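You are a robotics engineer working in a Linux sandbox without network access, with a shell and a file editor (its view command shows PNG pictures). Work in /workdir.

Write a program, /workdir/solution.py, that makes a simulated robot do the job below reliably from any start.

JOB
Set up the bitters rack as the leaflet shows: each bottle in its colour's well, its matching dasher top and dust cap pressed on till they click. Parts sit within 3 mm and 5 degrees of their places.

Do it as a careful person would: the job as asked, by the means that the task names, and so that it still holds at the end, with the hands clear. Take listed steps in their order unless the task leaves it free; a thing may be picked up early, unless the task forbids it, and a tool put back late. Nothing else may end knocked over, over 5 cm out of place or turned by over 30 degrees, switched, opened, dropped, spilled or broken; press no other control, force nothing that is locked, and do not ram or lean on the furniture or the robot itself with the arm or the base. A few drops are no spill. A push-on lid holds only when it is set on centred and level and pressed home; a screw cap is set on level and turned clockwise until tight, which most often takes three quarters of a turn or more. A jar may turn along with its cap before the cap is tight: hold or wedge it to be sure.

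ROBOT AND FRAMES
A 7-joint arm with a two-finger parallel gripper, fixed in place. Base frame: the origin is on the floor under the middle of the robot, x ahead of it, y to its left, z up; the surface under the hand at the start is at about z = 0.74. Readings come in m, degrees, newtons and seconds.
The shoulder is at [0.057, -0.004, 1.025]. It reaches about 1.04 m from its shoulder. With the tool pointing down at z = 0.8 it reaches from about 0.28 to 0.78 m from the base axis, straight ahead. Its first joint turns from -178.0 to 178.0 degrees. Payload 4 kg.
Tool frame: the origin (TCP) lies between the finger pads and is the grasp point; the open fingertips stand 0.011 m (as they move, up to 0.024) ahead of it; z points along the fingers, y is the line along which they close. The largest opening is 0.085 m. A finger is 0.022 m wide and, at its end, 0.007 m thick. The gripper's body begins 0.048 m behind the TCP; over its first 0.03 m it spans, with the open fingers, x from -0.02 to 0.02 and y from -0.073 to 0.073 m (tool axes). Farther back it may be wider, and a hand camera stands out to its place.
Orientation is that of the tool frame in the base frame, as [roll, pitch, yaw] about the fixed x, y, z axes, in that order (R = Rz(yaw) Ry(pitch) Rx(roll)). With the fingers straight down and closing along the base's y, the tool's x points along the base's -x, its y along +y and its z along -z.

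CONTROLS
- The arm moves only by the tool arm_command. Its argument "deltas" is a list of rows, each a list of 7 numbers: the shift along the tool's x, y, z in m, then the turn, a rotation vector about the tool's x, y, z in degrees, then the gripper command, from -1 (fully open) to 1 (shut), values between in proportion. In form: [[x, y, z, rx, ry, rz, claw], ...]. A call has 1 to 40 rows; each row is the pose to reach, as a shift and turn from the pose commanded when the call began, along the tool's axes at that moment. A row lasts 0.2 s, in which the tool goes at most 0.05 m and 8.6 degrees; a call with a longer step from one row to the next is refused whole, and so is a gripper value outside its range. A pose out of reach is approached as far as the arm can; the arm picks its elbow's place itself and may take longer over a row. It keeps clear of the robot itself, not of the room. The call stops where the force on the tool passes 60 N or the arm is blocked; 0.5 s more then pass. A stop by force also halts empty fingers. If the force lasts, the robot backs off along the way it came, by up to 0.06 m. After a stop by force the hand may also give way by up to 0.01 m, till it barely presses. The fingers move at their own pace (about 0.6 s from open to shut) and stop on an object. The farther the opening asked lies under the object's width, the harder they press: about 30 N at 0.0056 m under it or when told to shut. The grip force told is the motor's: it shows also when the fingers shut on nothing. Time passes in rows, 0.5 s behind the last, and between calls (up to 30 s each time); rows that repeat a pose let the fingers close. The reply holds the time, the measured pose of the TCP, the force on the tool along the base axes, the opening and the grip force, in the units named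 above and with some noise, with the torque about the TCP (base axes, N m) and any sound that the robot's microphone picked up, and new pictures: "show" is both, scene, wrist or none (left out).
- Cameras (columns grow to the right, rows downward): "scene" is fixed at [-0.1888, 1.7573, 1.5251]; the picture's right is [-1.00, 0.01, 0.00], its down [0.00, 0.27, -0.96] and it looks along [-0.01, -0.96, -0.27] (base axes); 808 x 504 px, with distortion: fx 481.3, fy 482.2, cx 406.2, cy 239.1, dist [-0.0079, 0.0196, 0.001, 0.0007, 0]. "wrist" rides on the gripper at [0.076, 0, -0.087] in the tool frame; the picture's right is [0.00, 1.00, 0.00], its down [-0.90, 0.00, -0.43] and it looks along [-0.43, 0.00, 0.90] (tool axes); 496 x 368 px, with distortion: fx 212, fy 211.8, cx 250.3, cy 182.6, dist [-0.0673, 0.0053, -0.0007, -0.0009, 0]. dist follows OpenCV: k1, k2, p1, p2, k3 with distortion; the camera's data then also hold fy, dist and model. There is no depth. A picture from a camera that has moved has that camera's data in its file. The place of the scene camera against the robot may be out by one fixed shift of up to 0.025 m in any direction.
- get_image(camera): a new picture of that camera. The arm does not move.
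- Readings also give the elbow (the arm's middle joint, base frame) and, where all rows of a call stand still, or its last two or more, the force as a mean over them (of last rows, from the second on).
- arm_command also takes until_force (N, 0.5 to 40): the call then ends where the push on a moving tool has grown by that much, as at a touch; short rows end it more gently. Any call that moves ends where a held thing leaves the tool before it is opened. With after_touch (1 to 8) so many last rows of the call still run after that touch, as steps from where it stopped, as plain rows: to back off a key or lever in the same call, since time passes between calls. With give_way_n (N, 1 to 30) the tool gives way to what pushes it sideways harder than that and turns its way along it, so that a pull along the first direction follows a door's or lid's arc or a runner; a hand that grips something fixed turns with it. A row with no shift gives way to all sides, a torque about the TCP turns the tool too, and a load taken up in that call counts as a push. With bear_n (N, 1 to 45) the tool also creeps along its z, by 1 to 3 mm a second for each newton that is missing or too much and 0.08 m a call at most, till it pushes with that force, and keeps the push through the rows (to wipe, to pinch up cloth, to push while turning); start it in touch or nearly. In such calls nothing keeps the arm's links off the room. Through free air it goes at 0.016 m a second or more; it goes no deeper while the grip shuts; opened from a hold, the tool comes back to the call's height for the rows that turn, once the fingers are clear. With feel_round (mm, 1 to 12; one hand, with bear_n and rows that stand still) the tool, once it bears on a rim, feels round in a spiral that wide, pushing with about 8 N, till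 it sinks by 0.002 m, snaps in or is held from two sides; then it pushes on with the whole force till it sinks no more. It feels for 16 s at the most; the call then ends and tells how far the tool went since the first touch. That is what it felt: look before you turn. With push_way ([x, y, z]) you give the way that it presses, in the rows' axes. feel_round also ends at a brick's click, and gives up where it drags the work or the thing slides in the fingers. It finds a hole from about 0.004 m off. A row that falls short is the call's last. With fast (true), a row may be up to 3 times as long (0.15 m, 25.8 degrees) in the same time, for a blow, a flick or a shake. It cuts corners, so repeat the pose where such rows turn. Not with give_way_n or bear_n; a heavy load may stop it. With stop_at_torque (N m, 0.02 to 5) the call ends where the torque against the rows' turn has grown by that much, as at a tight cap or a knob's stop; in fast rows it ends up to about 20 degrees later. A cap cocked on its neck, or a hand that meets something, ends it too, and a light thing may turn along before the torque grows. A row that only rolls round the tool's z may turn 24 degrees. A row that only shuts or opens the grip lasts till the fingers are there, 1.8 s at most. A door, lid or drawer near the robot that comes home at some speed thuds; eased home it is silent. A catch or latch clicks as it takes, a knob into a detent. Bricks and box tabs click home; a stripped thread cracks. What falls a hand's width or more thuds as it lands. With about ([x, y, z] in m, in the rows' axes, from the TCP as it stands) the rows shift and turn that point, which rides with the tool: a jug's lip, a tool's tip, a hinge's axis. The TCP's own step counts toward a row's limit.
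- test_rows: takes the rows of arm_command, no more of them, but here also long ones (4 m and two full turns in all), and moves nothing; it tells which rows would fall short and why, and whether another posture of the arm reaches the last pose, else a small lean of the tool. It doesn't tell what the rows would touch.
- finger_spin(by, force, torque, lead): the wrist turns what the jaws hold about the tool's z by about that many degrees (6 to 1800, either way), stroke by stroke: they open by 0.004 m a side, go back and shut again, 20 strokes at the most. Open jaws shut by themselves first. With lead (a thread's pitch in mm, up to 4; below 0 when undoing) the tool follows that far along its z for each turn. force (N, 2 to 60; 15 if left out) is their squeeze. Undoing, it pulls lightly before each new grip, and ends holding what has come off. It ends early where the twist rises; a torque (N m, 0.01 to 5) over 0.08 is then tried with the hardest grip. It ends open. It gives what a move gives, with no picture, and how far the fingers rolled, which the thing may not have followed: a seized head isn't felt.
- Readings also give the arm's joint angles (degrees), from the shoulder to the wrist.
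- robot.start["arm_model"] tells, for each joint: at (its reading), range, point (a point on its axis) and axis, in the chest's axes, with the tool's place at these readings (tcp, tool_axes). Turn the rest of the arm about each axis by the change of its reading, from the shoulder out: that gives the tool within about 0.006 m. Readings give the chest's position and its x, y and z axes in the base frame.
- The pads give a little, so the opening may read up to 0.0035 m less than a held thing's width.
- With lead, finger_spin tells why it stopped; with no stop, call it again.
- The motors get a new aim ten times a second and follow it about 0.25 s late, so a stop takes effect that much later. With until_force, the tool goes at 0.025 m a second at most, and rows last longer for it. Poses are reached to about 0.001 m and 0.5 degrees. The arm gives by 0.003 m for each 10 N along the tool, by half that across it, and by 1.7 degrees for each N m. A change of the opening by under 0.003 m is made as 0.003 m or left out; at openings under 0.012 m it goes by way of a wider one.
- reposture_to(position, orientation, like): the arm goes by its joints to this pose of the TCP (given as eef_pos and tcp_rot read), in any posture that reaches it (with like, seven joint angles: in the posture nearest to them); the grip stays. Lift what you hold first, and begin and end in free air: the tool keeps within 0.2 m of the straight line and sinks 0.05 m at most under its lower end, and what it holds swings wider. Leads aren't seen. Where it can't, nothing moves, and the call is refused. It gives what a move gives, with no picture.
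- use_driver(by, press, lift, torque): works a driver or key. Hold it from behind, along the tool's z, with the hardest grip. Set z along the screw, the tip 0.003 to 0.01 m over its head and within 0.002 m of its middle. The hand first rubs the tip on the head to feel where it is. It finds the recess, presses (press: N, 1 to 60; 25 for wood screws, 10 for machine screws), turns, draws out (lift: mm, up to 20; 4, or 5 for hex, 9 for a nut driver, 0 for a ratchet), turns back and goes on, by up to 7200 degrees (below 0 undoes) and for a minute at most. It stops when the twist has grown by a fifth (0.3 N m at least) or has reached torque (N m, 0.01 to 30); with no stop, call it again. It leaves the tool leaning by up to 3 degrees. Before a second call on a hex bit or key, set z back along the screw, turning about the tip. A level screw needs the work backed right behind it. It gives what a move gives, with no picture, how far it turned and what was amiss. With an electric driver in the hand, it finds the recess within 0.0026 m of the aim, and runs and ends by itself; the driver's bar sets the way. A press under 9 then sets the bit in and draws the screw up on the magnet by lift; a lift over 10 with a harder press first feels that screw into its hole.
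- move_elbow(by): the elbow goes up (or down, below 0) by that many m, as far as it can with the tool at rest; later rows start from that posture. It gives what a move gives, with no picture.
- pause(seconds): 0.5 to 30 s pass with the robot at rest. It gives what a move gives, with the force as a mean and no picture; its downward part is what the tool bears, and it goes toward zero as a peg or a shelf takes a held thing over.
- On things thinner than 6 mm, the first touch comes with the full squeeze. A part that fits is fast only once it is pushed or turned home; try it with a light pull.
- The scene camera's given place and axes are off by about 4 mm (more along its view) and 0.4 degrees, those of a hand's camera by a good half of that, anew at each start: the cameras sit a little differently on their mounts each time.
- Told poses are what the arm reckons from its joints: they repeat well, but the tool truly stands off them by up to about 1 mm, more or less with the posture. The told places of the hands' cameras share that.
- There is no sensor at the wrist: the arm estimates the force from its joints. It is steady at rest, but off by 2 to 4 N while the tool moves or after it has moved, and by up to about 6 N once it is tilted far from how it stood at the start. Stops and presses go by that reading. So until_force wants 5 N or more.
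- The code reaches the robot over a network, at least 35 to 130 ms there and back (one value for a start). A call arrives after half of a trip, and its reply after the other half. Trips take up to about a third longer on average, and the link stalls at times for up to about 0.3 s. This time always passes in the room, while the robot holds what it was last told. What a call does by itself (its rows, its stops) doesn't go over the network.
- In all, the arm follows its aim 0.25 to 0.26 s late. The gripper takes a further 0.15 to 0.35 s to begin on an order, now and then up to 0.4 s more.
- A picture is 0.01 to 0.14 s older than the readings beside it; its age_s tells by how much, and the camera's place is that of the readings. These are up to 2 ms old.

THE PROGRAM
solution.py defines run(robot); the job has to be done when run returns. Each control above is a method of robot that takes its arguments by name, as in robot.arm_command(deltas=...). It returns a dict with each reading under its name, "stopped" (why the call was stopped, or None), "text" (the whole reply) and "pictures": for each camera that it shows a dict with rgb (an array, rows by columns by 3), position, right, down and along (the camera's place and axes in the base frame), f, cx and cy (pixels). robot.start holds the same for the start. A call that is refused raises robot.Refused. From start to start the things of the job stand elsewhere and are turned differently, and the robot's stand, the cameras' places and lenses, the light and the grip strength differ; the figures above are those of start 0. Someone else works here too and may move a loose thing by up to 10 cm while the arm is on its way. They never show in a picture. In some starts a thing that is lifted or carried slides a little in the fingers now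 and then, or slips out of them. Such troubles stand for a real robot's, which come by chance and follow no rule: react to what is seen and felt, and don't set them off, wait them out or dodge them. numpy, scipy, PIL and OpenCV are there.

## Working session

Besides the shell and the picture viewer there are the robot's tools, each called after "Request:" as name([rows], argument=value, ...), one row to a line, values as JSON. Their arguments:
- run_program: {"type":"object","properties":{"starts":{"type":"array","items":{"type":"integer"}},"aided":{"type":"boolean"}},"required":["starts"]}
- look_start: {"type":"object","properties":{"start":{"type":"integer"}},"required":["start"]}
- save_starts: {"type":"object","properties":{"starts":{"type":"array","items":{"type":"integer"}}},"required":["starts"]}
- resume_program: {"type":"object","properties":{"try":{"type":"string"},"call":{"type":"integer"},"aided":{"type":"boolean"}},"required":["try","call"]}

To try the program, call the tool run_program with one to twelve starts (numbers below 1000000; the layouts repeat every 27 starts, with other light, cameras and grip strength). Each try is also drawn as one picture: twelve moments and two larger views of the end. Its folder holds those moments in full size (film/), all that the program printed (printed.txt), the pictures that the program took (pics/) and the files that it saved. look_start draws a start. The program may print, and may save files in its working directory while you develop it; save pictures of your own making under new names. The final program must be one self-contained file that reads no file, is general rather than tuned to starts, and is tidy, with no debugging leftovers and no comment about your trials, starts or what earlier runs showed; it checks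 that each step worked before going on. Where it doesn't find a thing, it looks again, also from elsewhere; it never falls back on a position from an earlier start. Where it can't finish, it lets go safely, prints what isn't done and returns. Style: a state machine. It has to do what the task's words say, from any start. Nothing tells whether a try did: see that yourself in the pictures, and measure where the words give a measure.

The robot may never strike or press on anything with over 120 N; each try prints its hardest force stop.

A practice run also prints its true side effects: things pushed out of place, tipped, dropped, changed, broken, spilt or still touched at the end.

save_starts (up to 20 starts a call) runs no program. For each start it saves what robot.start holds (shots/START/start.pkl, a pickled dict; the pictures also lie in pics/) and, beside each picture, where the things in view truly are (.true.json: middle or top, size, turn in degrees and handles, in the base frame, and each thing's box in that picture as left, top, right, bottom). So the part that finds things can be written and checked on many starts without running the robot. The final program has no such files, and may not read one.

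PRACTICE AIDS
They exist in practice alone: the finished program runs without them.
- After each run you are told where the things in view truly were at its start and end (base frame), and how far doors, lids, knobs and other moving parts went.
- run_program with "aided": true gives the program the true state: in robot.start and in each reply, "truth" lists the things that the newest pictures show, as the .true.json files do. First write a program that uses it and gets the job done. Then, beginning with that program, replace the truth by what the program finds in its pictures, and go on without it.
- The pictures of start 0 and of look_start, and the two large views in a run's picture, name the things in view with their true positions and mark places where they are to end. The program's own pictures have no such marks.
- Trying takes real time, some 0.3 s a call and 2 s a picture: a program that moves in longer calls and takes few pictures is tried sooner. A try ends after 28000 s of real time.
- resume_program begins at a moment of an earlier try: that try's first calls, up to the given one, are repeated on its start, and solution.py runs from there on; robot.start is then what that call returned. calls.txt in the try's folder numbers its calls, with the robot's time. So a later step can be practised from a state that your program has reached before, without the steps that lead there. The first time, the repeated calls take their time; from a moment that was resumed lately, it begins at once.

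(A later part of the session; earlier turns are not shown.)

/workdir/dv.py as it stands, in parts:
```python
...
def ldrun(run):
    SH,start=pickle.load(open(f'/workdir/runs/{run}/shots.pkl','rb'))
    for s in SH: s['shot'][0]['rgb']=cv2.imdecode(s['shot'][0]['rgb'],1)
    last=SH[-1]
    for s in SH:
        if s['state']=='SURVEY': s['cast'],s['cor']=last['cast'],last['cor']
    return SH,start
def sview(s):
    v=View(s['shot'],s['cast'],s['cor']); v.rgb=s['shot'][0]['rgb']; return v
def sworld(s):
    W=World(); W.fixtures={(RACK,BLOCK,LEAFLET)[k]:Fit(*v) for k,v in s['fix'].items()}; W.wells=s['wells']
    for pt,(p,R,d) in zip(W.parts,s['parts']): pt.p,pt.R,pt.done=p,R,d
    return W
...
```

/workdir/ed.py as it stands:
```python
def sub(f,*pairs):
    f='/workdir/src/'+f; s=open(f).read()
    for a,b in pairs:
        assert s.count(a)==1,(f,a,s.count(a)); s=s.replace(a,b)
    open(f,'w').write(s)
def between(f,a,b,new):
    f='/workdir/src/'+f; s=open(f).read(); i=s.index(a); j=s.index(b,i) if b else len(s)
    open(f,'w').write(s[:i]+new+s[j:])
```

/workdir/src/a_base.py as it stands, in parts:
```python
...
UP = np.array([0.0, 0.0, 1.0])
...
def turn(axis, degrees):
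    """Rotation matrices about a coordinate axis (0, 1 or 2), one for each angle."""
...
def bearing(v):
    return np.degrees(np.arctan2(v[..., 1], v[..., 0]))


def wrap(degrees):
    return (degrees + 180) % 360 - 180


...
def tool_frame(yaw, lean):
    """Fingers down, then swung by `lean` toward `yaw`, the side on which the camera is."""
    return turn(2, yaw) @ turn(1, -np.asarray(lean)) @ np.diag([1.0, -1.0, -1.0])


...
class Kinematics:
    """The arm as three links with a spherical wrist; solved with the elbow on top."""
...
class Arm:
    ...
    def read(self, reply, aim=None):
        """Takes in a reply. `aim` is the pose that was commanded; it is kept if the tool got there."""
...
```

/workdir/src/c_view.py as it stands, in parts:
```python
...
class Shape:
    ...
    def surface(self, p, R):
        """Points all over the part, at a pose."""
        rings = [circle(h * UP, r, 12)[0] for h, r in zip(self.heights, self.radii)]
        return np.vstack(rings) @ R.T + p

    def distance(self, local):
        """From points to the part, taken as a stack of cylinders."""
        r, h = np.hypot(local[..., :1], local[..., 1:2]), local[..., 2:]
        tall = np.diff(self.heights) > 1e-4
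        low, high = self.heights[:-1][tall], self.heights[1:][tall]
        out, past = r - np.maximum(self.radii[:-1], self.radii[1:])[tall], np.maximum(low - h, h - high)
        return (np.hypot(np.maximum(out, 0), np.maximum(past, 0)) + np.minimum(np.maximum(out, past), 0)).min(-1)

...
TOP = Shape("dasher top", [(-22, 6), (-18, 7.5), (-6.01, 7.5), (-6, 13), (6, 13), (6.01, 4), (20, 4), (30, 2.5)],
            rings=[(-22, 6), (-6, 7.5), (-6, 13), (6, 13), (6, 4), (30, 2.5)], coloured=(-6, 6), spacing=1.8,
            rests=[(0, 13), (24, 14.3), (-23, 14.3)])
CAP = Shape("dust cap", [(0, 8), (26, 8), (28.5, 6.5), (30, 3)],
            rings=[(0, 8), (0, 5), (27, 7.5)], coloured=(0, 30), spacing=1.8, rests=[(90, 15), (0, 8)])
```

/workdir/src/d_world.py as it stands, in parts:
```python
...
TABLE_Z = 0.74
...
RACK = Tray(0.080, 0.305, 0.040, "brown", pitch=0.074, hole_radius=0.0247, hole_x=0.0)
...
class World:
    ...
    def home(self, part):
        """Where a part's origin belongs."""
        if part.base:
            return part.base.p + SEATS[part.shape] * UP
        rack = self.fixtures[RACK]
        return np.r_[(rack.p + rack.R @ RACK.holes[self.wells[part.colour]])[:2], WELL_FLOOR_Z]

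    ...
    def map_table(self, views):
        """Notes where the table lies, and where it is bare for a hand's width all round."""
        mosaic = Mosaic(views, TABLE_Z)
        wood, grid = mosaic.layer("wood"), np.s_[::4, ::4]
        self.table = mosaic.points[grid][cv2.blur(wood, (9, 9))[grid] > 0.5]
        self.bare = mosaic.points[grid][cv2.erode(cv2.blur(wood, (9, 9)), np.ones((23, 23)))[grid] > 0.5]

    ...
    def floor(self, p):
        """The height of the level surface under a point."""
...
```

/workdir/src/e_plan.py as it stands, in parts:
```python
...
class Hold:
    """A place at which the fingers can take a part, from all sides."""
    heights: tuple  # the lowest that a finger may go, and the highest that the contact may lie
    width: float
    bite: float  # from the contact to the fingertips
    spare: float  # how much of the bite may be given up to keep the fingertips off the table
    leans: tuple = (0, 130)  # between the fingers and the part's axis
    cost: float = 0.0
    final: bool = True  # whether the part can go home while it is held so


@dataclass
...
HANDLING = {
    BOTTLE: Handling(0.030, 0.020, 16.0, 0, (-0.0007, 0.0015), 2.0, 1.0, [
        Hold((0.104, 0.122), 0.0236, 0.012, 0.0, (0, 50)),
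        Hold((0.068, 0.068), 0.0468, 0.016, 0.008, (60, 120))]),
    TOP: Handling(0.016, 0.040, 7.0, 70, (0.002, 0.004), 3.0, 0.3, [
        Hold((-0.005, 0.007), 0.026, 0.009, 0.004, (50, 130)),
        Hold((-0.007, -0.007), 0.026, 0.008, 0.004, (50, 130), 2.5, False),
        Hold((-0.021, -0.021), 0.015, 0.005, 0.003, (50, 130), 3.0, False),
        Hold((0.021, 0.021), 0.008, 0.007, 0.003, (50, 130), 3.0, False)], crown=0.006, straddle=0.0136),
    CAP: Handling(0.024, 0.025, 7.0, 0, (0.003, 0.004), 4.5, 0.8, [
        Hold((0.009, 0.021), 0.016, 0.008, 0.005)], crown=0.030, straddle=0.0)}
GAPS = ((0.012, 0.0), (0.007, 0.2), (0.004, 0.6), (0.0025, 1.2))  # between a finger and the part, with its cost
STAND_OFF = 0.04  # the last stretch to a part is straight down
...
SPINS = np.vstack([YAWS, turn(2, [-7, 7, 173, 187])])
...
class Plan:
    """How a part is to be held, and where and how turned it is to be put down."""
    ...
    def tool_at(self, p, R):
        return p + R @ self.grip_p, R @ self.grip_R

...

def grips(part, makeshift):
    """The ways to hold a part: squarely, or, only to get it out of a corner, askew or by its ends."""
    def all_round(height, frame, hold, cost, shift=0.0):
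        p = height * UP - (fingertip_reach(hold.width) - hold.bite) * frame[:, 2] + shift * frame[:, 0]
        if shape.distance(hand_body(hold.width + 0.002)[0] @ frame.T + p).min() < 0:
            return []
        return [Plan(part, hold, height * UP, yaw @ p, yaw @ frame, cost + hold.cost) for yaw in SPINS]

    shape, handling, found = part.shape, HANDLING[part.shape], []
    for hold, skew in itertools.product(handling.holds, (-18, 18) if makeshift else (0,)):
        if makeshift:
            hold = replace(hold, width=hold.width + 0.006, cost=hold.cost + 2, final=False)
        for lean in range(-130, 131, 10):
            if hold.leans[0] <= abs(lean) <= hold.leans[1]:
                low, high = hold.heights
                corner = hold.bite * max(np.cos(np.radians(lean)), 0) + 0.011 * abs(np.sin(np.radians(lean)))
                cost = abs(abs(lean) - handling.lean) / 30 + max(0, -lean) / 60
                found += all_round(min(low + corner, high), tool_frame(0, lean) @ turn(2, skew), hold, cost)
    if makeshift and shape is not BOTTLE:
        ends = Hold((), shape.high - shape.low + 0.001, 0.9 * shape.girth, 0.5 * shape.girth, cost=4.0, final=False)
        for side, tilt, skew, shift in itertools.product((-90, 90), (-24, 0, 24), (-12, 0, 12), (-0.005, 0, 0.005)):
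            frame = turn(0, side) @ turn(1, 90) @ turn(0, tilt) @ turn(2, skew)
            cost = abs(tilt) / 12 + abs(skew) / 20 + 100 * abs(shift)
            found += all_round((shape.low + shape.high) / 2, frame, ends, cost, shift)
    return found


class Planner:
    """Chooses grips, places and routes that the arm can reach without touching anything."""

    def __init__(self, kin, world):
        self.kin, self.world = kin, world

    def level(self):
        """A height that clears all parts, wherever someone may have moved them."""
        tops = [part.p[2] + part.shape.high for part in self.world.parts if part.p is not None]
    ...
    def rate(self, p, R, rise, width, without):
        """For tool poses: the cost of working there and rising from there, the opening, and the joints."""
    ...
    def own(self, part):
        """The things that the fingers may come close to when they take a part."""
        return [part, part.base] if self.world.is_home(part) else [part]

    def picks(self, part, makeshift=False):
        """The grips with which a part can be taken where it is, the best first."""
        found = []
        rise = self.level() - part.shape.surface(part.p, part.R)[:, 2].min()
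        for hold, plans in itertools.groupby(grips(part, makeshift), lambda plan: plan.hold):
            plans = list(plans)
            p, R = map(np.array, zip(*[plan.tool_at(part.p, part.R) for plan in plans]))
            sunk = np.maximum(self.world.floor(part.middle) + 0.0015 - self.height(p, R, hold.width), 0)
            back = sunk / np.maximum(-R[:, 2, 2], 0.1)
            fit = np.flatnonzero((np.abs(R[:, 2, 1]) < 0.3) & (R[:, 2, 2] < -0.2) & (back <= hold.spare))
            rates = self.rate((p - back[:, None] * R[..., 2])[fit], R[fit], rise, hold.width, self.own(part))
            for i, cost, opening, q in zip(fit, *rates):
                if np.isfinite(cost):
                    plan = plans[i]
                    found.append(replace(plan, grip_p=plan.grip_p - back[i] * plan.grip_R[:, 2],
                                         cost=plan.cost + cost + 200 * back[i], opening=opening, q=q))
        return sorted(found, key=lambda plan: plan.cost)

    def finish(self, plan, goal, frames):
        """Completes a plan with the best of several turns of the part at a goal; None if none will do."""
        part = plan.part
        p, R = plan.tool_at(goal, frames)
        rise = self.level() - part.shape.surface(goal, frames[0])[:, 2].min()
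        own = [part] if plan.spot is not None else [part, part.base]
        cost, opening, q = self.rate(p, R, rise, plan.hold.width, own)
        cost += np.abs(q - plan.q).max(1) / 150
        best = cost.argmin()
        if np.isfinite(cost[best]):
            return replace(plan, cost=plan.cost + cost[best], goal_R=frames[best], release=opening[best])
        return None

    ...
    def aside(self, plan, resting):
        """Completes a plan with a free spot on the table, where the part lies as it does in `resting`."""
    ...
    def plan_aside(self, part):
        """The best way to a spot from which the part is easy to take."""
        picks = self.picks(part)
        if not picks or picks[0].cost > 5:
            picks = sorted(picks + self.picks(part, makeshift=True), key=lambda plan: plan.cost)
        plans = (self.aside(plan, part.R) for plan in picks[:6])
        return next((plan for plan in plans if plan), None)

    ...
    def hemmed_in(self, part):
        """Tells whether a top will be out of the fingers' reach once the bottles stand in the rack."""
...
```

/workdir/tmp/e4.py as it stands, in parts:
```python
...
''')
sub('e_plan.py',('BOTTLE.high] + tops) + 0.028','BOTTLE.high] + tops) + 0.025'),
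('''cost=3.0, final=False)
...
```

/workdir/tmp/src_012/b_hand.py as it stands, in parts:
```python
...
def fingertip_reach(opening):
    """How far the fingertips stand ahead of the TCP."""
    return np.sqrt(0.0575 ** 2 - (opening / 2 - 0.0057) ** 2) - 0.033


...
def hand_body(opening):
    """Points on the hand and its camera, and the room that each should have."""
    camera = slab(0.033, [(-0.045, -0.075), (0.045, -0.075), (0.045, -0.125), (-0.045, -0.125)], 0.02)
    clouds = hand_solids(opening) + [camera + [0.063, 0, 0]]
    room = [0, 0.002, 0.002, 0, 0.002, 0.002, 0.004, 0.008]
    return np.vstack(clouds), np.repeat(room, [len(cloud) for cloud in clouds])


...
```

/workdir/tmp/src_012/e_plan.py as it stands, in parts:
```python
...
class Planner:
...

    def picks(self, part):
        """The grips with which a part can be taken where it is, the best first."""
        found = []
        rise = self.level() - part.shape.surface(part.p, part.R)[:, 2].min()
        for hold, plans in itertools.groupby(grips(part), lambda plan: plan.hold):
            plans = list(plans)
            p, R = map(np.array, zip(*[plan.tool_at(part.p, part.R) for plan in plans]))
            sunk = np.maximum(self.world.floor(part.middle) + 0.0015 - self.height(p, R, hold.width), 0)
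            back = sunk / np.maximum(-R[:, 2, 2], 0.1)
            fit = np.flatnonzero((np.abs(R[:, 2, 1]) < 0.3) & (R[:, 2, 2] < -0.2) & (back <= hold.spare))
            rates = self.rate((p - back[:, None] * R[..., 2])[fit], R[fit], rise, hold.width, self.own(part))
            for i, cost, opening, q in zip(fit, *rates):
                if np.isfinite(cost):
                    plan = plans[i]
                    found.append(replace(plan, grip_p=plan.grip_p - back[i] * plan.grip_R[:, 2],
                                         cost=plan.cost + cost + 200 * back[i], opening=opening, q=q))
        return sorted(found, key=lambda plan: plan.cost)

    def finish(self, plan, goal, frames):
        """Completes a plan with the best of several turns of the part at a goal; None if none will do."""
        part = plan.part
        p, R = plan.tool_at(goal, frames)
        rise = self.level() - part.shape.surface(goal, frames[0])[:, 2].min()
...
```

```bash
cd /workdir; cat devlog.py lg.sh mk.sh ed.py; cat dv.py; cat sh_al.py sh_ap.py t20.py t29.py
```

```text
# ======================= development logging (not part of the final program)
import pickle as _pk, time as _tm, traceback as _tb
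_L=open('log.txt','w'); _SH=[]; _ST={'state':None}
def _log(*a): print(*a,file=_L); _L.flush()
def _r(v,n=4): return None if v is None else np.round(v,n).tolist()
_NM={'bottle':('bitters bottle',0.064),'dasher top':('dasher top',0.004),'dust cap':('dust cap',0.015)}
def _err(job,shape,p,R):
    T=[t for t in _ST.get('truth') or [] if t['name']==_NM[shape.name][0]]
    if not T: return ''
    c=p+_NM[shape.name][1]*R[:,2]; t=min(T,key=lambda t:np.linalg.norm(c-t['centre']))
    return f"err{_r((c-t['centre'])*1e3,1)} tilt {angle_between(R[:,2],UP):.1f}/{t['tilt']}"
_read=Arm.read
def _read2(self,reply,aim=None):
    try: _read(self,reply,aim)
    finally:
        if reply.get('truth'): _ST['truth']=reply['truth']
        _ST['n']=_ST.get('n',-1)+1
        extra={k:v for k,v in reply.items() if k not in('stopped','text','time_s','eef_pos','tcp_rot','wrist_force','mean force','wrist_torque','width','finger_force','joint angles','elbow','chest position','chest axes','pictures','arm_model','truth') and not k.startswith('joints allow') and not k.startswith('stopped in')}
        _log(f"    #{_ST['n']} t{reply['time_s']} p{_r(self.p)} w{self.width} F{_r(reply['wrist_force'],1)} q{np.round(self.q).astype(int).tolist()}",('STOP:'+self.stopped[15:50]) if self.stopped else '',extra or '')
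        if self.stopped and 'changed by' not in self.stopped and 'left the' not in self.stopped: _ST['ev'].append(f"STOP {self.stopped[15:50]}@{_ST['n']}")
        if 'thud' in str(reply.get('heard')): _ST['ev'].append(f"thud@{_ST['n']}")
        if aim is not None: _CM.append((aim,self.p,self.R,bool(self.stopped),_ST['state']))
Arm.read=_read2
_CM=[]
_swing=Arm.swing
def _swing2(self,q):
    ok=_swing(self,q)
    if not ok: _log('  SWING REFUSED',_r(q,0)); _ST['ev'].append(f"refused@{_ST['n']}")
    return ok
Arm.swing=_swing2
_shoot=Job.shoot
def _shoot2(self):
    s=_shoot(self); pic=dict(s[0]); pic['rgb']=cv2.imencode('.png',pic['rgb'])[1]
    pl=self.plan
    _SH.append(dict(n=_ST['n'],state=_ST['state'],shot=(pic,*s[1:]),truth=self.arm.reply.get('truth'),cast=self.cast,cor=self.correction,holding=self.arm.holding,
       parts=[(p.p,p.R,p.done) for p in self.world.parts],fix={(RACK,BLOCK,LEAFLET).index(m):(f.p,f.R) for m,f in self.world.fixtures.items()},wells=self.world.wells,
       plan=pl and (self.world.parts.index(pl.part),pl.contact,pl.grip_p,pl.grip_R,pl.hold.width)))
    _log(f'  shot {len(_SH)-1}'); return s
Job.shoot=_shoot2
_refine=refine
def refine(model,views,p,R,moves,material,hidden=None,pivot=None,pull=0.0,passes=(1.0,0.3),rounds=8):
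    f=_refine(model,views,p,R,moves,material,hidden,pivot,pull,passes,rounds)
    if _ST['state'] in('ALIGN','VERIFY','INSPECT'):
        _log(f"  fit {getattr(model,'name','tray')} d{_r((f.p-p)*1e3,1)} a{angle_between(f.R[:,2],R[:,2]):.1f} e{f.edges:.2f} m{f.material:.2f}",_err(None,model,f.p,f.R) if hasattr(model,'name') else '')
    return f
_mg=Job.measure_grip
def _mg2(self,view):
    ok=_mg(self,view); _log('  grip',ok,_err(None,self.plan.part.shape,*self.held_pose())); return ok
Job.measure_grip=_mg2
_obs=World.observe
def _obs2(self,part,view):
    p,R=part.p,part.R; ok=_obs(self,part,view); _log(f"  observe {ok} d{_r((part.p-p)*1e3,1)} a{angle_between(part.axis,R[:,2]):.1f}",_err(None,part.shape,part.p,part.R)); return ok
World.observe=_obs2
_lose=Part.lose
def _lose2(self,trace): _log('  LOSE',self,_r(trace,3)); _ST['ev'].append(f"lose {self} in {_ST['state']}"); _lose(self,trace)
Part.lose=_lose2; _ST['ev']=[]
_step=Job.step
def _step2(self,state):
    _ST['state']=state.name; t0=_tm.process_time(); pl=self.plan
    _log(f"{state.name} {pl.part if pl and state.name not in('CHOOSE','SEARCH') else ''}")
    nxt=_step(self,state); pl=self.plan
    if state.name in('SURVEY','SEARCH'):
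        _log('  cor',_r(self.correction),self.world.wells,{type(m).__name__:(_r(f.p,3),round(float(bearing(f.R[:,0])),1)) for m,f in self.world.fixtures.items()})
        for p in self.world.parts: _log('  ',p,_r(p.p,3),None if p.p is None else _r(p.axis,2))
    if nxt.name=='APPROACH':
        _log(f"  plan {pl.part} cost {pl.cost:.1f} beta {np.degrees(np.arctan2(pl.grip_R[2,0],-pl.grip_R[2,2])):.0f} w {pl.hold.width} open {pl.opening:.3f} spot {_r(pl.spot,3)}")
        if pl.spot is not None: _ST['ev'].append(f'aside {pl.part}')
    ok={'SURVEY':'CHOOSE','CHOOSE':'APPROACH INSPECT','APPROACH':'GRASP','GRASP':'CARRY','CARRY':'ALIGN SET_DOWN','ALIGN':'INSERT','INSERT':'RELEASE','RELEASE':'PRESS VERIFY','PRESS':'VERIFY','VERIFY':'CHOOSE','INSPECT':'FINISH','FINISH':'DONE','SEARCH':'CHOOSE','RECOVER':'CHOOSE','SET_DOWN':'CHOOSE'}
    if nxt.name not in ok.get(state.name,''): _ST['ev'].append(f"{state.name}>{nxt.name}@{_ST['n']}")
    if state.name=='VERIFY' and not pl.part.done: _ST['ev'].append(f"notdone {pl.part}@{_ST['n']}")
    _log(f"  cpu {_tm.process_time()-t0:.1f}")
    return nxt
Job.step=_step2
_run=run
def run(robot):
    try: _run(robot)
    except Exception: print(_tb.format_exc()[-900:])
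    finally:
        _pk.dump((_SH,{k:v for k,v in robot.start.items() if k not in('pictures',)}),open('shots.pkl','wb')); _pk.dump(_CM,open('cmd.pkl','wb')); print(f"cpu {_tm.process_time():.0f}",'; '.join(_ST['ev'])[:700])
# lg.sh run from to
awk "/#$2 /,/#$3 /" /workdir/runs/$1/log.txt | grep -v "^  cpu\|^   [a-z]\|^  cor" | sed 's/^ *//; s/, /,/g' | cut -c1-${4:-135}
cd /workdir; cat src/*.py devlog.py > solution.py; python3 -c "import ast;ast.parse(open('solution.py').read())"
def sub(f,*pairs):
    f='/workdir/src/'+f; s=open(f).read()
    for a,b in pairs:
        assert s.count(a)==1,(f,a,s.count(a)); s=s.replace(a,b)
    open(f,'w').write(s)
def between(f,a,b,new):
    f='/workdir/src/'+f; s=open(f).read(); i=s.index(a); j=s.index(b,i) if b else len(s)
    open(f,'w').write(s[:i]+new+s[j:])
import glob,pickle,os,time,sys
exec(''.join(open(f).read() for f in sorted(glob.glob('/workdir/src/*.py'))))
np.set_printoptions(precision=4,suppress=True,linewidth=200)
def shot(o): return (o['pictures']['wrist'],np.array(o['eef_pos']),Rotation.from_euler('xyz',o['tcp_rot'],degrees=True).as_matrix(),o['width'])
def ld(f): o=pickle.load(open(f,'rb')); return o.get('o',o)
def mkview(o,cast,cor):
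    v=View(shot(o),cast,cor); v.rgb=o['pictures']['wrist']['rgb']; v.truth=o.get('truth'); return v
_x=np.load('/workdir/runs/005_start7/cal.npy'); COR7=np.r_[CAMERA_AXES@_x[:3],CAMERA_AXES@np.degrees(_x[3:])]; CAST7=np.float32([-0.02,0.04])
def zoom(v,P,half=0.04,n=300,sk=None,gamma=0.65,txt=''):
    c=v.project(np.array(P)[None])[0]; hp=max(half*v.focal[0]/max(((P-v.eye)@v.axes)[2],0.03),8); s=n/(2*hp)
    M=np.array([[s,0,n/2-s*c[0]],[0,s,n/2-s*c[1]]]); im=cv2.warpAffine(np.ascontiguousarray(v.rgb[...,::-1]),M,(n,n),flags=cv2.INTER_CUBIC); im=((im/255)**gamma*255).astype(np.uint8)
    for k,p,R in sk or []:
        if k is None: continue
        for u in v.project(k.edges@R.T+p): cv2.circle(im,tuple(np.int32((M@[*u,1])*16)),14,(255,255,0),-1,cv2.LINE_AA,4)
    cv2.putText(im,txt,(3,12),0,.42,(255,255,255)); return im
def montage(ims,cols,f='/workdir/tmp/a.png'):
    ims=list(ims)
    while len(ims)%cols: ims.append(ims[0]*0)
    cv2.imwrite(f,np.vstack([np.hstack(ims[i:i+cols]) for i in range(0,len(ims),cols)]))
def ldworld(s):
    fx,wells,parts,table,bare=pickle.load(open(f'/workdir/tmp/world{s}.pkl','rb')); W=World(); W.fixtures={(RACK,BLOCK,LEAFLET)[k]:Fit(*v) for k,v in fx.items()}; W.wells=wells; W.table=table; W.bare=bare
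    for pt,(p,R) in zip(W.parts,parts): pt.p,pt.R=p,R
    return W
def ldrun(run):
    SH,start=pickle.load(open(f'/workdir/runs/{run}/shots.pkl','rb'))
    for s in SH: s['shot'][0]['rgb']=cv2.imdecode(s['shot'][0]['rgb'],1)
    last=SH[-1]
    for s in SH:
        if s['state']=='SURVEY': s['cast'],s['cor']=last['cast'],last['cor']
    return SH,start
def sview(s):
    v=View(s['shot'],s['cast'],s['cor']); v.rgb=s['shot'][0]['rgb']; return v
def sworld(s):
    W=World(); W.fixtures={(RACK,BLOCK,LEAFLET)[k]:Fit(*v) for k,v in s['fix'].items()}; W.wells=s['wells']
    for pt,(p,R,d) in zip(W.parts,s['parts']): pt.p,pt.R,pt.done=p,R,d
    return W
def splan(s,W):
    i,c,gp,gR,w=s['plan']; return Plan(W.parts[i],Hold((),w,0,0),c,gp,gR,0)
from dv import *
SH,_=ldrun(sys.argv[1]); ims=[]
for i in map(int,sys.argv[2:]):
    s=SH[i]; v=sview(s); W=sworld(s); pl=splan(s,W); pt=pl.part; sk=[]
    if s['holding']:
        p,R=pl.part_at(v.tool_p,v.tool_R); sk.append((pt.shape.sketch(v,p,R,pt.colour),p,R)); v.cover(pt.shape.surface(p,R)); P=p-0.035*UP
        b=pt.base
        if b and b.p is not None: sk.append((b.shape.sketch(v,b.p,b.R,b.colour,W.shade(b)),b.p,b.R))
    else:
        P=pt.middle; sk.append((pt.shape.sketch(v,pt.p,pt.R,pt.colour,W.shade(pt)),pt.p,pt.R))
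    ims.append(zoom(v,P,0.075,400,sk,txt=f"{i} {s['state']}"))
montage(ims,3)
from dv import *
ims=[]; C={}
for a in sys.argv[1:]:
    run,i,*h=a.split(':'); SH=C.setdefault(run,None) or ldrun(run)[0]; C[run]=SH; s=SH[int(i)]; v=sview(s); W=sworld(s); pl=splan(s,W); pt=pl.part; sk=[]
    if s['holding']: p,R=pl.part_at(v.tool_p,v.tool_R)
    elif pt.p is not None: p,R=pt.p,pt.R
    else: p=None
    if p is None: ims.append(cv2.resize(v.rgb[...,::-1],(400,400))); continue
    ims.append(zoom(v,p+pt.shape.coloured.mean()*R[:,2],float(h[0]) if h else 0.07,400,[(pt.shape.sketch(v,p,R,pt.colour,W.shade(pt)),p,R)],txt=f"{a} {s['state']}"))
montage(ims,3)
from dv import *
NM={'bottle':('bitters bottle',0.064),'dasher top':('dasher top',0.004),'dust cap':('dust cap',0.015)}
def tr(s,shape,p,R):
    T=[t for t in s['truth'] or [] if t['name']==NM[shape.name][0]]
    if not T: return None
    c=p+NM[shape.name][1]*R[:,2]; t=min(T,key=lambda t:np.linalg.norm(c-t['centre']))
    return (c-t['centre'],t) if np.linalg.norm(c-t['centre'])<0.03 else None
if __name__=='__main__':
  D=[]
  for run in sorted(glob.glob('runs/01[23]_*')):
    SH,_=ldrun(run[5:]); prev=None; out=[]
    for i,s in enumerate(SH):
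        if s['state']=='ALIGN' and prev!='ALIGN':
            W=sworld(s); pl=splan(s,W); _,tp,tR,_=s['shot']; p,R=pl.part_at(tp,tR); e=tr(s,pl.part.shape,p,R)
            if e: out.append(f"{pl.part.shape.name[-3:]}{np.round(e[0]@tR*1e3).astype(int).tolist()}t{e[1]['tilt']}".replace(' ','')); D.append((run[5:],i,s))
        prev=s['state']
    print(run[5:],' '.join(out))
  pickle.dump(D,open('tmp/align.pkl','wb'))
from dv import *
SH,start=ldrun('017_start8'); kin=Kinematics(start)
for k in (11,14,len(SH)-1):
    s=SH[k]; W=sworld(s); P=Planner(kin,W); W.map_table([sview(x) for x in SH[:11]]); pt=W.parts[10]; print(k,pt.p,pt.axis,W.fixtures[RACK].p)
    for mk in (False,True): print([(round(p.hold.width,3),round(p.cost,1),round(p.opening,3)) for p in P.picks(pt,mk)[:5]])
    print(P.hemmed_in(pt))
s=SH[13]; v=sview(s); W=sworld(SH[14]); pt=W.parts[10]; montage([zoom(v,pt.middle,0.06,400,[(pt.shape.sketch(v,pt.p,pt.R,pt.colour),pt.p,pt.R)])],1)
```

```bash
cd /workdir; ls runs/018_start8; cat runs/018_start8/printed.txt | cut -c1-900; sed -n 1,400p runs/018_start8/log.txt | grep -v "^  cpu" | sed 's/^ *//; s/, /,/g' | cut -c1-170 | awk '/^CHOOSE/{c++} c>=1' | head -90
```

```text
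calls.txt
cmd.pkl
film
film.png
log.txt
pics
printed.txt
shots.pkl
solution.py
Not done: orange dasher top, orange dust cap
cpu 231 aside orange dasher top; GRASP>RECOVER@34; lose orange dasher top in RECOVER; CHOOSE>SEARCH@35; aside orange dasher top; APPROACH>CHOOSE@41; refused@155; aside orange dasher top; GRASP>RECOVER@211; lose orange dasher top in RECOVER; CHOOSE>SEARCH@213; CHOOSE>CHOOSE@216
CHOOSE 
plan orange dasher top cost 6.6 beta 70 w 0.015 open 0.020 spot [0.44,0.28,0.754]
APPROACH orange dasher top
#27 t76.6 p[0.3527,-0.226,1.0302] w0.0196 F[-1.2,-0.1,0.7] q[0,0,38,111,0,56,1]  
#28 t81.2 p[0.5598,-0.0219,0.9179] w0.0196 F[-0.6,0.0,0.1] q[-5,32,0,88,-4,59,75]  
#29 t82.2 p[0.5597,-0.0219,0.9181] w0.0196 F[-0.5,-0.3,0.3] q[-5,32,0,88,-4,59,75]  
#30 t83.0 p[0.5597,-0.0219,0.918] w0.0196 F[-0.6,-0.2,0.1] q[-5,32,0,88,-4,59,75]  
shot 11
observe True d[-0.5,0.3,0.0] a1.1 err[-0.4,0.8,0.9] tilt 66.0/67
#31 t87.2 p[0.5593,-0.0218,0.8071] w0.0196 F[-2.4,0.5,1.0] q[-6,41,-1,96,-5,42,75]  
#32 t88.0 p[0.5592,-0.0218,0.8071] w0.0196 F[-2.5,0.4,1.2] q[-6,41,-1,96,-5,42,75]  
shot 12
observe True d[-0.0,-0.4,0.0] a0.3 err[-0.4,0.5,0.9] tilt 66.0/67
GRASP orange dasher top
#33 t91.6 p[0.5596,-0.0219,0.7963] w0.0196 F[-1.3,0.5,0.6] q[-6,42,-1,96,-5,41,75]  
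#34 t93.5 p[0.559,-0.0218,0.7801] w0.0196 F[-0.7,0.8,0.4] q[-6,44,-2,96,-4,39,75] STOP:6: the force on the tool changed by 
RECOVER orange dasher top
LOSE orange dasher top [0.559,-0.022,0.78]
#35 t95.6 p[0.5593,-0.022,0.7804] w0.0196 F[-0.6,0.7,0.5] q[-6,44,-1,96,-4,39,75]  
CHOOSE 
SEARCH 
#36 t97.6 p[0.5599,-0.0219,0.9187] w0.0196 F[-2.0,0.6,0.6] q[-6,32,-2,88,-3,59,73]  
#37 t99.5 p[0.5599,-0.0219,0.9185] w0.0851 F[-1.7,0.6,0.4] q[-6,32,-2,88,-3,59,73]  
#38 t100.3 p[0.5599,-0.0219,0.9185] w0.0851 F[-1.5,0.4,0.7] q[-6,32,-2,88,-3,59,73]  
shot 13
cor [-0.0014,0.0007,-0.0019,-0.021,0.0448,-0.3937] {'purple': np.int64(0),'yellow': np.int64(1),'green': np.int64(2),'orange': np.int64(3)} {'Tray': ([0.504,-0.231,0.762]
purple bottle [0.708,0.287,0.74] [0.0,0.0,1.0]
purple dasher top [0.639,-0.34,0.753] [-0.58,-0.82,0.0]
purple dust cap [0.49,-0.155,0.762] [0.0,0.0,1.0]
yellow bottle [0.532,0.154,0.74] [0.0,0.0,1.0]
yellow dasher top [0.619,-0.126,0.753] [0.74,0.67,0.0]
yellow dust cap [0.459,-0.295,0.762] [0.0,0.0,1.0]
green bottle [0.499,0.457,0.74] [0.0,0.0,1.0]
green dasher top [0.415,0.02,0.753] [-0.84,0.55,0.0]
green dust cap [0.469,-0.25,0.762] [0.0,0.0,1.0]
orange bottle [0.781,0.131,0.74] [0.0,0.0,1.0]
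orange dasher top [0.571,-0.001,0.754] [0.55,0.73,0.41]
orange dust cap [0.48,-0.203,0.762] [0.0,0.0,1.0]
CHOOSE 
plan orange dasher top cost 5.9 beta 70 w 0.015 open 0.023 spot [0.44,0.28,0.754]
APPROACH orange dasher top
#39 t109.5 p[0.56,-0.0219,0.9185] w0.0229 F[-1.7,0.5,0.8] q[-6,32,-2,88,-3,59,73]  
#40 t111.0 p[0.5589,-0.0172,0.9178] w0.0229 F[-2.5,0.8,0.6] q[-3,31,2,90,-5,58,60]  
#41 t111.8 p[0.5589,-0.0173,0.9178] w0.0229 F[-2.8,0.6,0.4] q[-3,31,2,90,-5,58,60]  
shot 14
observe True d[-0.3,-1.0,-1.3] a24.0 err[-0.2,0.4,-2.0] tilt 90.0/77
CHOOSE 
plan yellow bottle cost 0.1 beta 0 w 0.0236 open 0.048 spot None
APPROACH yellow bottle
#42 t118.2 p[0.5589,-0.0173,0.9178] w0.048 F[-2.7,0.6,0.6] q[-3,31,2,90,-5,58,60]  
#43 t123.1 p[0.5323,0.1535,0.9146] w0.048 F[-1.3,-0.1,0.2] q[18,32,0,88,0,60,-18]  
#44 t124.1 p[0.5322,0.1535,0.9146] w0.048 F[-1.4,0.0,0.1] q[18,32,0,88,0,60,-18]  
#45 t124.9 p[0.5322,0.1535,0.9146] w0.048 F[-1.1,0.0,0.3] q[18,32,0,88,0,60,-18]  
shot 15
observe True d[-0.2,-0.2,0.0] a0.0 err[-0.2,0.4,0.0] tilt 0.0/0
#46 t126.5 p[0.532,0.1536,0.9086] w0.048 F[-0.2,0.5,2.0] q[18,33,0,88,0,59,-18]  
#47 t127.3 p[0.5319,0.1535,0.9083] w0.048 F[-0.3,0.4,1.7] q[18,33,0,88,0,59,-18]  
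shot 16
observe True d[-0.0,0.1,0.0] a0.0 err[-0.2,0.6,0.0] tilt 0.0/0
GRASP yellow bottle
#48 t128.6 p[0.531,0.1535,0.8987] w0.048 F[-1.6,0.0,0.9] q[18,33,0,89,0,58,-18]  
#49 t130.9 p[0.5319,0.1538,0.868] w0.048 F[-1.0,0.3,0.4] q[18,36,0,91,0,53,-18]  
#50 t132.8 p[0.532,0.1537,0.8682] w0.0244 F[-0.8,-0.3,0.4] q[18,36,0,91,0,53,-18]  
CARRY yellow bottle
#51 t135.0 p[0.5318,0.1536,1.0209] w0.0244 F[-1.5,-0.1,0.0] q[18,27,0,76,0,77,-18]  
#52 t137.1 p[0.6309,0.0236,1.0207] w0.0244 F[-0.9,0.3,-2.4] q[3,38,2,57,-1,85,-2]  
ALIGN yellow bottle
#53 t138.9 p[0.6306,0.0234,0.9283] w0.0244 F[-0.4,0.0,-1.4] q[3,41,2,69,-1,70,-1]  
#54 t139.9 p[0.6305,0.0233,0.9279] w0.0244 F[-0.8,0.3,-1.4] q[3,41,2,69,-1,70,-1]  
shot 17
fit bottle d[1.3,-0.1,0.2] a0.8 e0.54 m0.93 err[0.7,0.4,-0.1] tilt 0.8/0
fit bottle d[1.3,-0.1,0.2] a0.8 e0.54 m0.93 err[0.6,0.4,-0.1] tilt 0.8/0
grip True err[0.1,0.4,-0.2] tilt 0.1/0
fit tray d[-0.1,-0.2,0.0] a0.0 e0.61 m0.77 
INSERT yellow bottle
#55 t141.5 p[0.6304,0.0231,0.9159] w0.0244 F[-0.9,-0.5,-1.9] q[3,41,2,70,-1,69,-1]  
#56 t144.4 p[0.6309,0.0232,0.8782] w0.0244 F[-4.5,1.5,12.3] q[3,44,2,73,-2,64,-1]  
RELEASE yellow bottle
#57 t146.2 p[0.6308,0.0233,0.8784] w0.0475 F[-0.4,1.1,2.2] q[3,44,2,73,-1,64,-1]  
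VERIFY yellow bottle
#58 t147.6 p[0.6306,0.0242,0.9104] w0.0475 F[-1.3,1.0,0.4] q[3,42,2,70,-1,68,-2]  
#59 t148.5 p[0.6304,0.0242,0.9099] w0.0475 F[-1.4,0.8,0.2] q[3,42,2,70,-1,68,-2]  
shot 18
fit bottle d[0.7,-0.4,0.0] a0.0 e0.57 m0.81 err[-0.1,0.2,0.0] tilt 0.0/0
CHOOSE 
plan green bottle cost 0.2 beta 0 w 0.0236 open 0.048 spot None
APPROACH green bottle
#60 t151.9 p[0.6298,0.0241,0.9239] w0.0475 F[-1.5,0.1,1.6] q[3,41,2,69,-1,70,-2]  
#61 t154.9 p[0.4985,0.4571,0.9247] w0.0475 F[-0.6,0.6,0.4] q[47,50,2,50,-2,80,-45]  
#62 t156.0 p[0.4988,0.4567,0.9246] w0.0475 F[-0.5,0.3,0.2] q[47,50,2,50,-2,80,-45]  
```

Request:
look_start(start=8)

```text
time_s: 0.0
eef_pos: [0.3936, -0.2589, 1.0679]
tcp_rot: [180.0, 0.0, 180.0]
wrist_force: [0.0, 0.0, 0.0]
wrist_torque: [0.0, 0.0, 0.0]
width: 0.0851
finger_force: 0.1
joint angles: [-24.9, 15.5, 17.7, 84.7, -4.7, 80.5, -137.2]
elbow: [0.162, -0.0531, 1.43]
chest position: [-0.0, 0.0001, 1.0248]
chest axes: [[1.0, -0.0002, 0.0], [0.0002, 1.0, 0.0], [0.0, 0.0, 1.0]]
pictures: runs/019_start8/pics/000_scene.png, runs/019_start8/pics/000_wrist.png
```

```bash
cd /workdir; python3 sh_ap.py 018_start8:11:0.07 018_start8:12:0.07 018_start8:13:0.07 018_start8:14:0.07 017_start8:11:0.07 017_start8:12:0.07
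```

```text
(no output)
```

View /workdir/tmp/a.png

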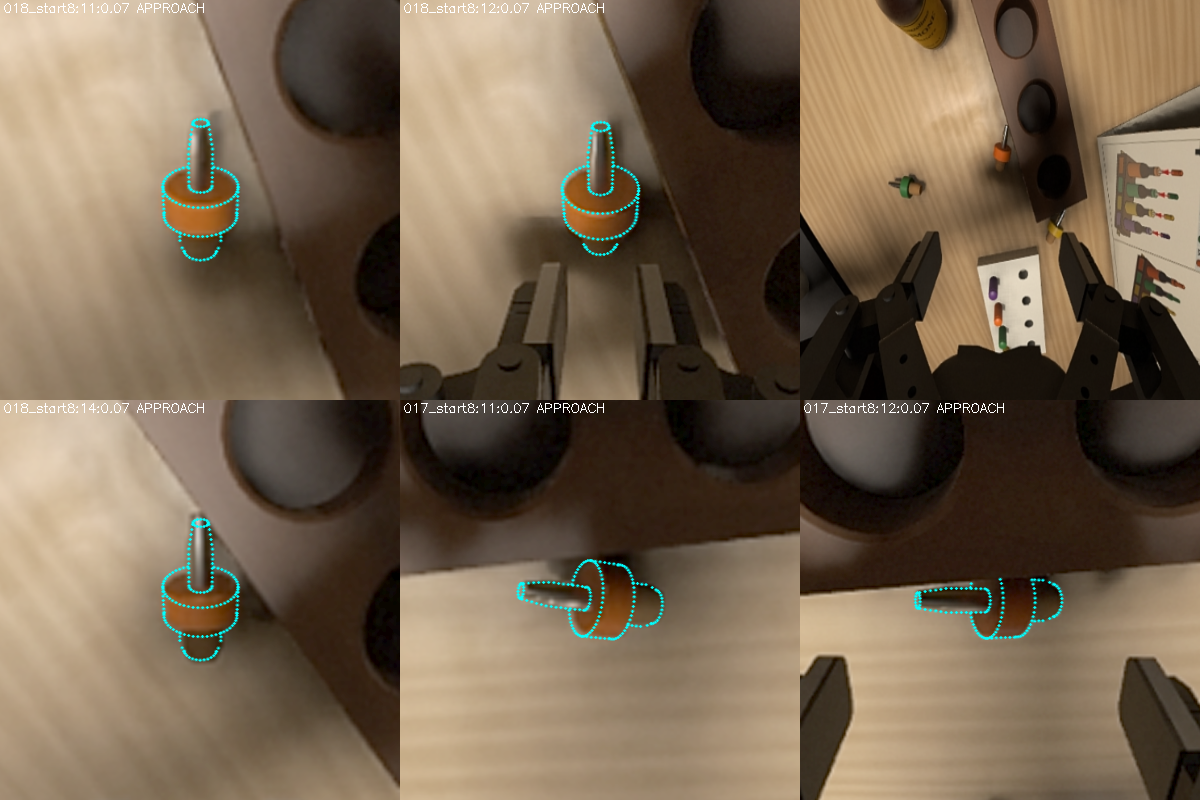

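View /workdir/runs/019_start8/pics/000_scene.png

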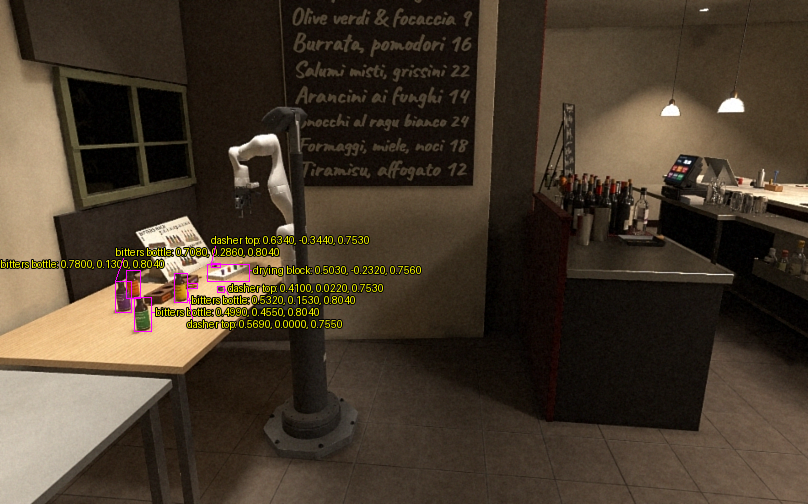

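```bash
cd /workdir; cat t27.py; cat > tmp/e40.py <<'EOF'
exec(open('/workdir/ed.py').read())
sub('e_plan.py',
("""    final: bool = True  # whether the part can go home while it is held so
""","""    final: bool = True  # whether the part can go home while it is held so
    endwise: bool = False  # whether the fingers close along the part's axis
"""),
("""        Hold((-0.007, -0.007), 0.026, 0.008, 0.004, (50, 130), 2.5, False),
        Hold((-0.021, -0.021), 0.015, 0.005, 0.003, (50, 130), 3.0, False),
        Hold((0.021, 0.021), 0.008, 0.007, 0.003, (50, 130), 3.0, False)], crown=0.006, straddle=0.0136),
""","""        Hold((-0.007, -0.007), 0.026, 0.008, 0.004, (50, 130), 2.5, final=False),
        Hold((0.0, 0.0), 0.012, -0.0082, 0.0, cost=1.0, final=False, endwise=True),
        Hold((-0.025, -0.025), 0.015, 0.005, 0.003, (50, 130), 3.0, final=False),
        Hold((0.025, 0.025), 0.008, 0.007, 0.003, (50, 130), 3.0, final=False)], crown=0.006, straddle=0.0136),
"""),
("""        Hold((0.009, 0.021), 0.016, 0.008, 0.005)], crown=0.030, straddle=0.0)}
""","""        Hold((0.009, 0.021), 0.016, 0.008, 0.005),
        Hold((0.015, 0.015), 0.030, 0.007, 0.004, cost=4.0, final=False, endwise=True)], crown=0.030, straddle=0.0)}
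"""))
between('e_plan.py','def grips(part, makeshift):','class Planner:','''def grips(shape, hold):
    """All the ways to take a part at one of its holds, in the part's frame."""
    low, high = hold.heights
    ways = []
    if hold.endwise:
        for side, shift in itertools.product((-90, 90), (-0.005, 0, 0.005)):
            ways.append((low, turn(0, side) @ turn(1, 90), shift, 100 * abs(shift)))
    for lean in range(-130, 131, 10):
        if not hold.endwise and hold.leans[0] <= abs(lean) <= hold.leans[1]:
            corner = hold.bite * max(np.cos(np.radians(lean)), 0) + 0.011 * abs(np.sin(np.radians(lean)))
            cost = abs(abs(lean) - HANDLING[shape].lean) / 30 + max(0, -lean) / 60
            ways.append((min(low + corner, high), tool_frame(0, lean), 0.0, cost))
    for height, frame, shift, cost in ways:
        p = height * UP + frame @ [shift, 0, hold.bite - fingertip_reach(hold.width)]
        if shape.distance(hand_body(hold.width + 0.002)[0] @ frame.T + p).min() >= 0:
            yield from ((height * UP, spin @ p, spin @ frame, cost + hold.cost) for spin in SPINS)


''')
between('e_plan.py','    def picks(self, part, makeshift=False):','    def finish(self','''    def picks(self, part):
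        """The grips with which a part can be taken where it is, the best first."""
        found = []
        rise = self.level() - part.shape.surface(part.p, part.R)[:, 2].min()
        for hold in HANDLING[part.shape].holds:
            plans = [Plan(part, hold, *grip) for grip in grips(part.shape, hold)]
            p, R = map(np.array, zip(*[plan.tool_at(part.p, part.R) for plan in plans]))
            sunk = np.maximum(self.world.floor(part.middle) + 0.0015 - self.height(p, R, hold.width), 0)
            down = -R[:, 2, 2]
            back = sunk / np.maximum(down, 0.1)
            level = np.abs(R[:, 2, 1]) < (0.45 if hold.endwise else 0.3)
            fit = np.flatnonzero(level & (down > 0.2) & (back <= hold.spare))
            rates = self.rate((p - back[:, None] * R[..., 2])[fit], R[fit], rise, hold.width, self.own(part))
            for i, cost, opening, q in zip(fit, *rates):
                if np.isfinite(cost):
                    plan = plans[i]
                    cost += plan.cost + 200 * back[i] + (3 * (1 - down[i]) if hold.endwise else 0)
                    found.append(replace(plan, grip_p=plan.grip_p - back[i] * plan.grip_R[:, 2],
                                         cost=cost, opening=opening, q=q))
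        return sorted(found, key=lambda plan: plan.cost)

''')
sub('e_plan.py',
("""        picks = self.picks(part)
        if not picks or picks[0].cost > 5:
            picks = sorted(picks + self.picks(part, makeshift=True), key=lambda plan: plan.cost)
        plans = (self.aside(plan, part.R) for plan in picks[:6])
""","""        plans = (self.aside(plan, part.R) for plan in self.picks(part)[:6])
"""))
EOF
cp -r src tmp/src_018; python3 -c "exec(open('tmp/e40.py').read())"
```

```text
from dv import *
SH,start=ldrun('013_start3'); s=SH[11]; W=sworld(s); kin=Kinematics(start); P=Planner(kin,W); W.map_table([sview(x) for x in SH[:11]])
pt=W.parts[7]; rack=W.fixtures[RACK]; t=time.time()
for p in (pt.p.copy(),pt.p+[-0.0009,-0.0012,0],pt.p+[-0.003,0,0]):
    pt.p=p; pl=P.plan_aside(pt); print(pl and (pl.hold.width,round(pl.cost,1),pl.opening),time.time()-t)
rng=np.random.default_rng(1)
for full in (0,1):
  if full:
    for b in W.parts[::3]: b.p=W.home(b)
  for side in (1,-1):
    res=[]
    for k in range(16):
        R=turn(2,rng.uniform(0,360))@turn(1,90-rng.choice([0,0,24])); loc=TOP.surface(np.zeros(3),R)@rack.R
        gap=rng.uniform(0,0.012); p=rack.p+rack.R@[side*(0.04+gap-(side*loc[:,0]).min()),rng.uniform(-0.1,0.14),0]; p[2]=TABLE_Z-loc[:,2].min()
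        pt.p,pt.R=p,R; pk=P.picks(pt); pm=[] if pk else P.picks(pt,True)
        res.append('.' if pk else 'm' if pm else f'X({bearing(R[:,2]):.0f},{gap*1e3:.0f},{R[2,2]:.1f})')
    print(full,side,''.join(res))
```

```bash
cd /workdir; cat > t31.py <<'EOF'
from dv import *
SH,start=ldrun('013_start3'); s=SH[11]; W=sworld(s); kin=Kinematics(start); P=Planner(kin,W); W.map_table([sview(x) for x in SH[:11]])
rack=W.fixtures[RACK]
rng=np.random.default_rng(1)
for k,shape in((7,TOP),(8,CAP)):
 pt=W.parts[k]; keep=pt.p,pt.R
 for b in W.parts[::3]: b.p=None
 for full in (0,1):
  if full:
    for b in W.parts[::3]: b.p=W.home(b)
  for side in (1,-1):
    res=[];t=time.time()
    for k in range(20):
        R=turn(2,rng.uniform(0,360))@turn(1,90-(rng.choice([0,0,24]) if shape is TOP else 0)); loc=shape.surface(np.zeros(3),R)@rack.R
        gap=rng.uniform(0,0.008); p=rack.p+rack.R@[side*(0.04+gap-(side*loc[:,0]).min()),rng.uniform(-0.1,0.14),0]; p[2]=TABLE_Z-loc[:,2].min()
        pt.p,pt.R=p,R; pk=P.picks(pt)
        res.append(f'{pk[0].hold.width*1e3:.0f}:{pk[0].cost:.1f}' if pk else f'X({wrap(bearing(R[:,2])-bearing(rack.R[:,0])):.0f},{gap*1e3:.0f},{R[2,2]:.1f})')
    print(shape.name,full,side,' '.join(res),round((time.time()-t)/20,2))
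 pt.p,pt.R=keep
SH,start=ldrun('018_start8'); kin=Kinematics(start)
for k in (11,14,len(SH)-1):
    s=SH[k]; W=sworld(s); P=Planner(kin,W); W.map_table([sview(x) for x in SH[:11]]); pt=W.parts[10]
    print([(round(p.hold.width,3),round(p.cost,1),round(p.opening,3)) for p in P.picks(pt)[:5]],P.hemmed_in(pt))
EOF
python3 t31.py
```

```text
dasher top 0 1 26:1.7 12:3.4 15:3.2 26:2.2 12:3.7 12:3.4 12:1.7 12:2.4 12:3.5 12:3.5 26:2.0 26:1.3 26:2.5 26:1.2 12:3.1 12:3.9 8:3.4 12:3.1 12:2.9 12:3.8 0.64
dasher top 0 -1 12:1.8 26:2.1 26:1.4 12:1.6 12:2.1 12:2.9 12:3.2 26:1.7 26:2.0 12:2.0 8:3.3 12:2.6 12:2.2 8:3.0 26:0.3 12:2.7 12:2.3 12:2.5 12:1.7 12:1.5 0.63
dasher top 1 1 26:3.0 26:3.3 12:2.9 12:3.6 8:4.3 8:6.6 26:1.0 12:3.5 12:5.5 X(-129,3,0.4) 12:2.6 12:3.4 X(75,0,0.0) 8:3.1 15:4.9 12:3.4 X(134,1,0.4) 12:2.9 12:2.9 X(104,6,0.4) 0.91
dasher top 1 -1 12:1.8 8:4.9 12:2.7 12:2.0 12:2.5 12:1.7 26:1.2 12:2.5 12:2.2 12:1.7 12:2.3 12:3.2 26:1.7 12:1.7 26:0.9 12:2.7 12:1.6 12:2.3 12:2.7 12:3.2 1.11
dust cap 0 1 X(168,1,0.0) X(-138,0,0.0) X(-77,7,0.0) X(-111,1,0.0) 16:5.3 X(-19,3,0.0) 16:5.7 X(-162,4,0.0) X(153,5,0.0) X(165,7,0.0) X(139,4,0.0) 30:6.4 X(-126,5,0.0) 16:5.4 16:5.4 16:5.5 16:5.9 X(-152,6,0.0) X(102,7,0.0) 16:6.6 0.18
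dust cap 0 -1 X(64,5,0.0) 30:6.3 16:4.9 30:8.1 16:3.8 16:4.6 16:4.8 X(19,7,0.0) X(-27,5,0.0) 16:4.4 16:5.5 X(127,4,0.0) X(44,8,0.0) X(-60,3,0.0) 30:7.0 16:4.5 30:6.7 X(-130,3,0.0) 16:5.3 16:5.5 0.21
dust cap 1 1 X(-19,8,0.0) 30:7.6 X(116,4,0.0) X(126,8,0.0) X(-139,0,0.0) X(76,8,0.0) X(-47,0,0.0) X(158,3,0.0) X(111,4,0.0) X(141,4,0.0) X(99,3,0.0) X(-72,5,0.0) X(-47,2,0.0) X(142,1,0.0) X(-153,1,0.0) X(-160,3,0.0) X(-52,2,0.0) X(-30,1,0.0) X(113,3,0.0) X(-27,0,0.0) 0.26
dust cap 1 -1 X(-101,3,0.0) X(-13,2,0.0) 16:8.8 X(-100,6,0.0) X(-134,6,0.0) X(-34,7,0.0) 16:6.4 X(151,2,0.0) X(104,6,0.0) X(59,2,0.0) 16:5.7 16:4.2 X(-46,1,0.0) X(-117,3,0.0) X(60,6,0.0) X(113,2,0.0) X(129,1,0.0) X(118,6,0.0) X(-110,4,0.0) X(-96,3,0.0) 0.35
[(0.012, np.float64(1.9), np.float64(0.036)), (0.012, np.float64(2.0), np.float64(0.036)), (0.012, np.float64(2.0), np.float64(0.026)), (0.012, np.float64(2.1), np.float64(0.026)), (0.012, np.float64(2.2), np.float64(0.036))] False
[(0.012, np.float64(3.1), np.float64(0.026)), (0.012, np.float64(3.2), np.float64(0.026)), (0.012, np.float64(3.3), np.float64(0.026)), (0.012, np.float64(3.3), np.float64(0.026)), (0.012, np.float64(3.3), np.float64(0.026))] False
[] True
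```

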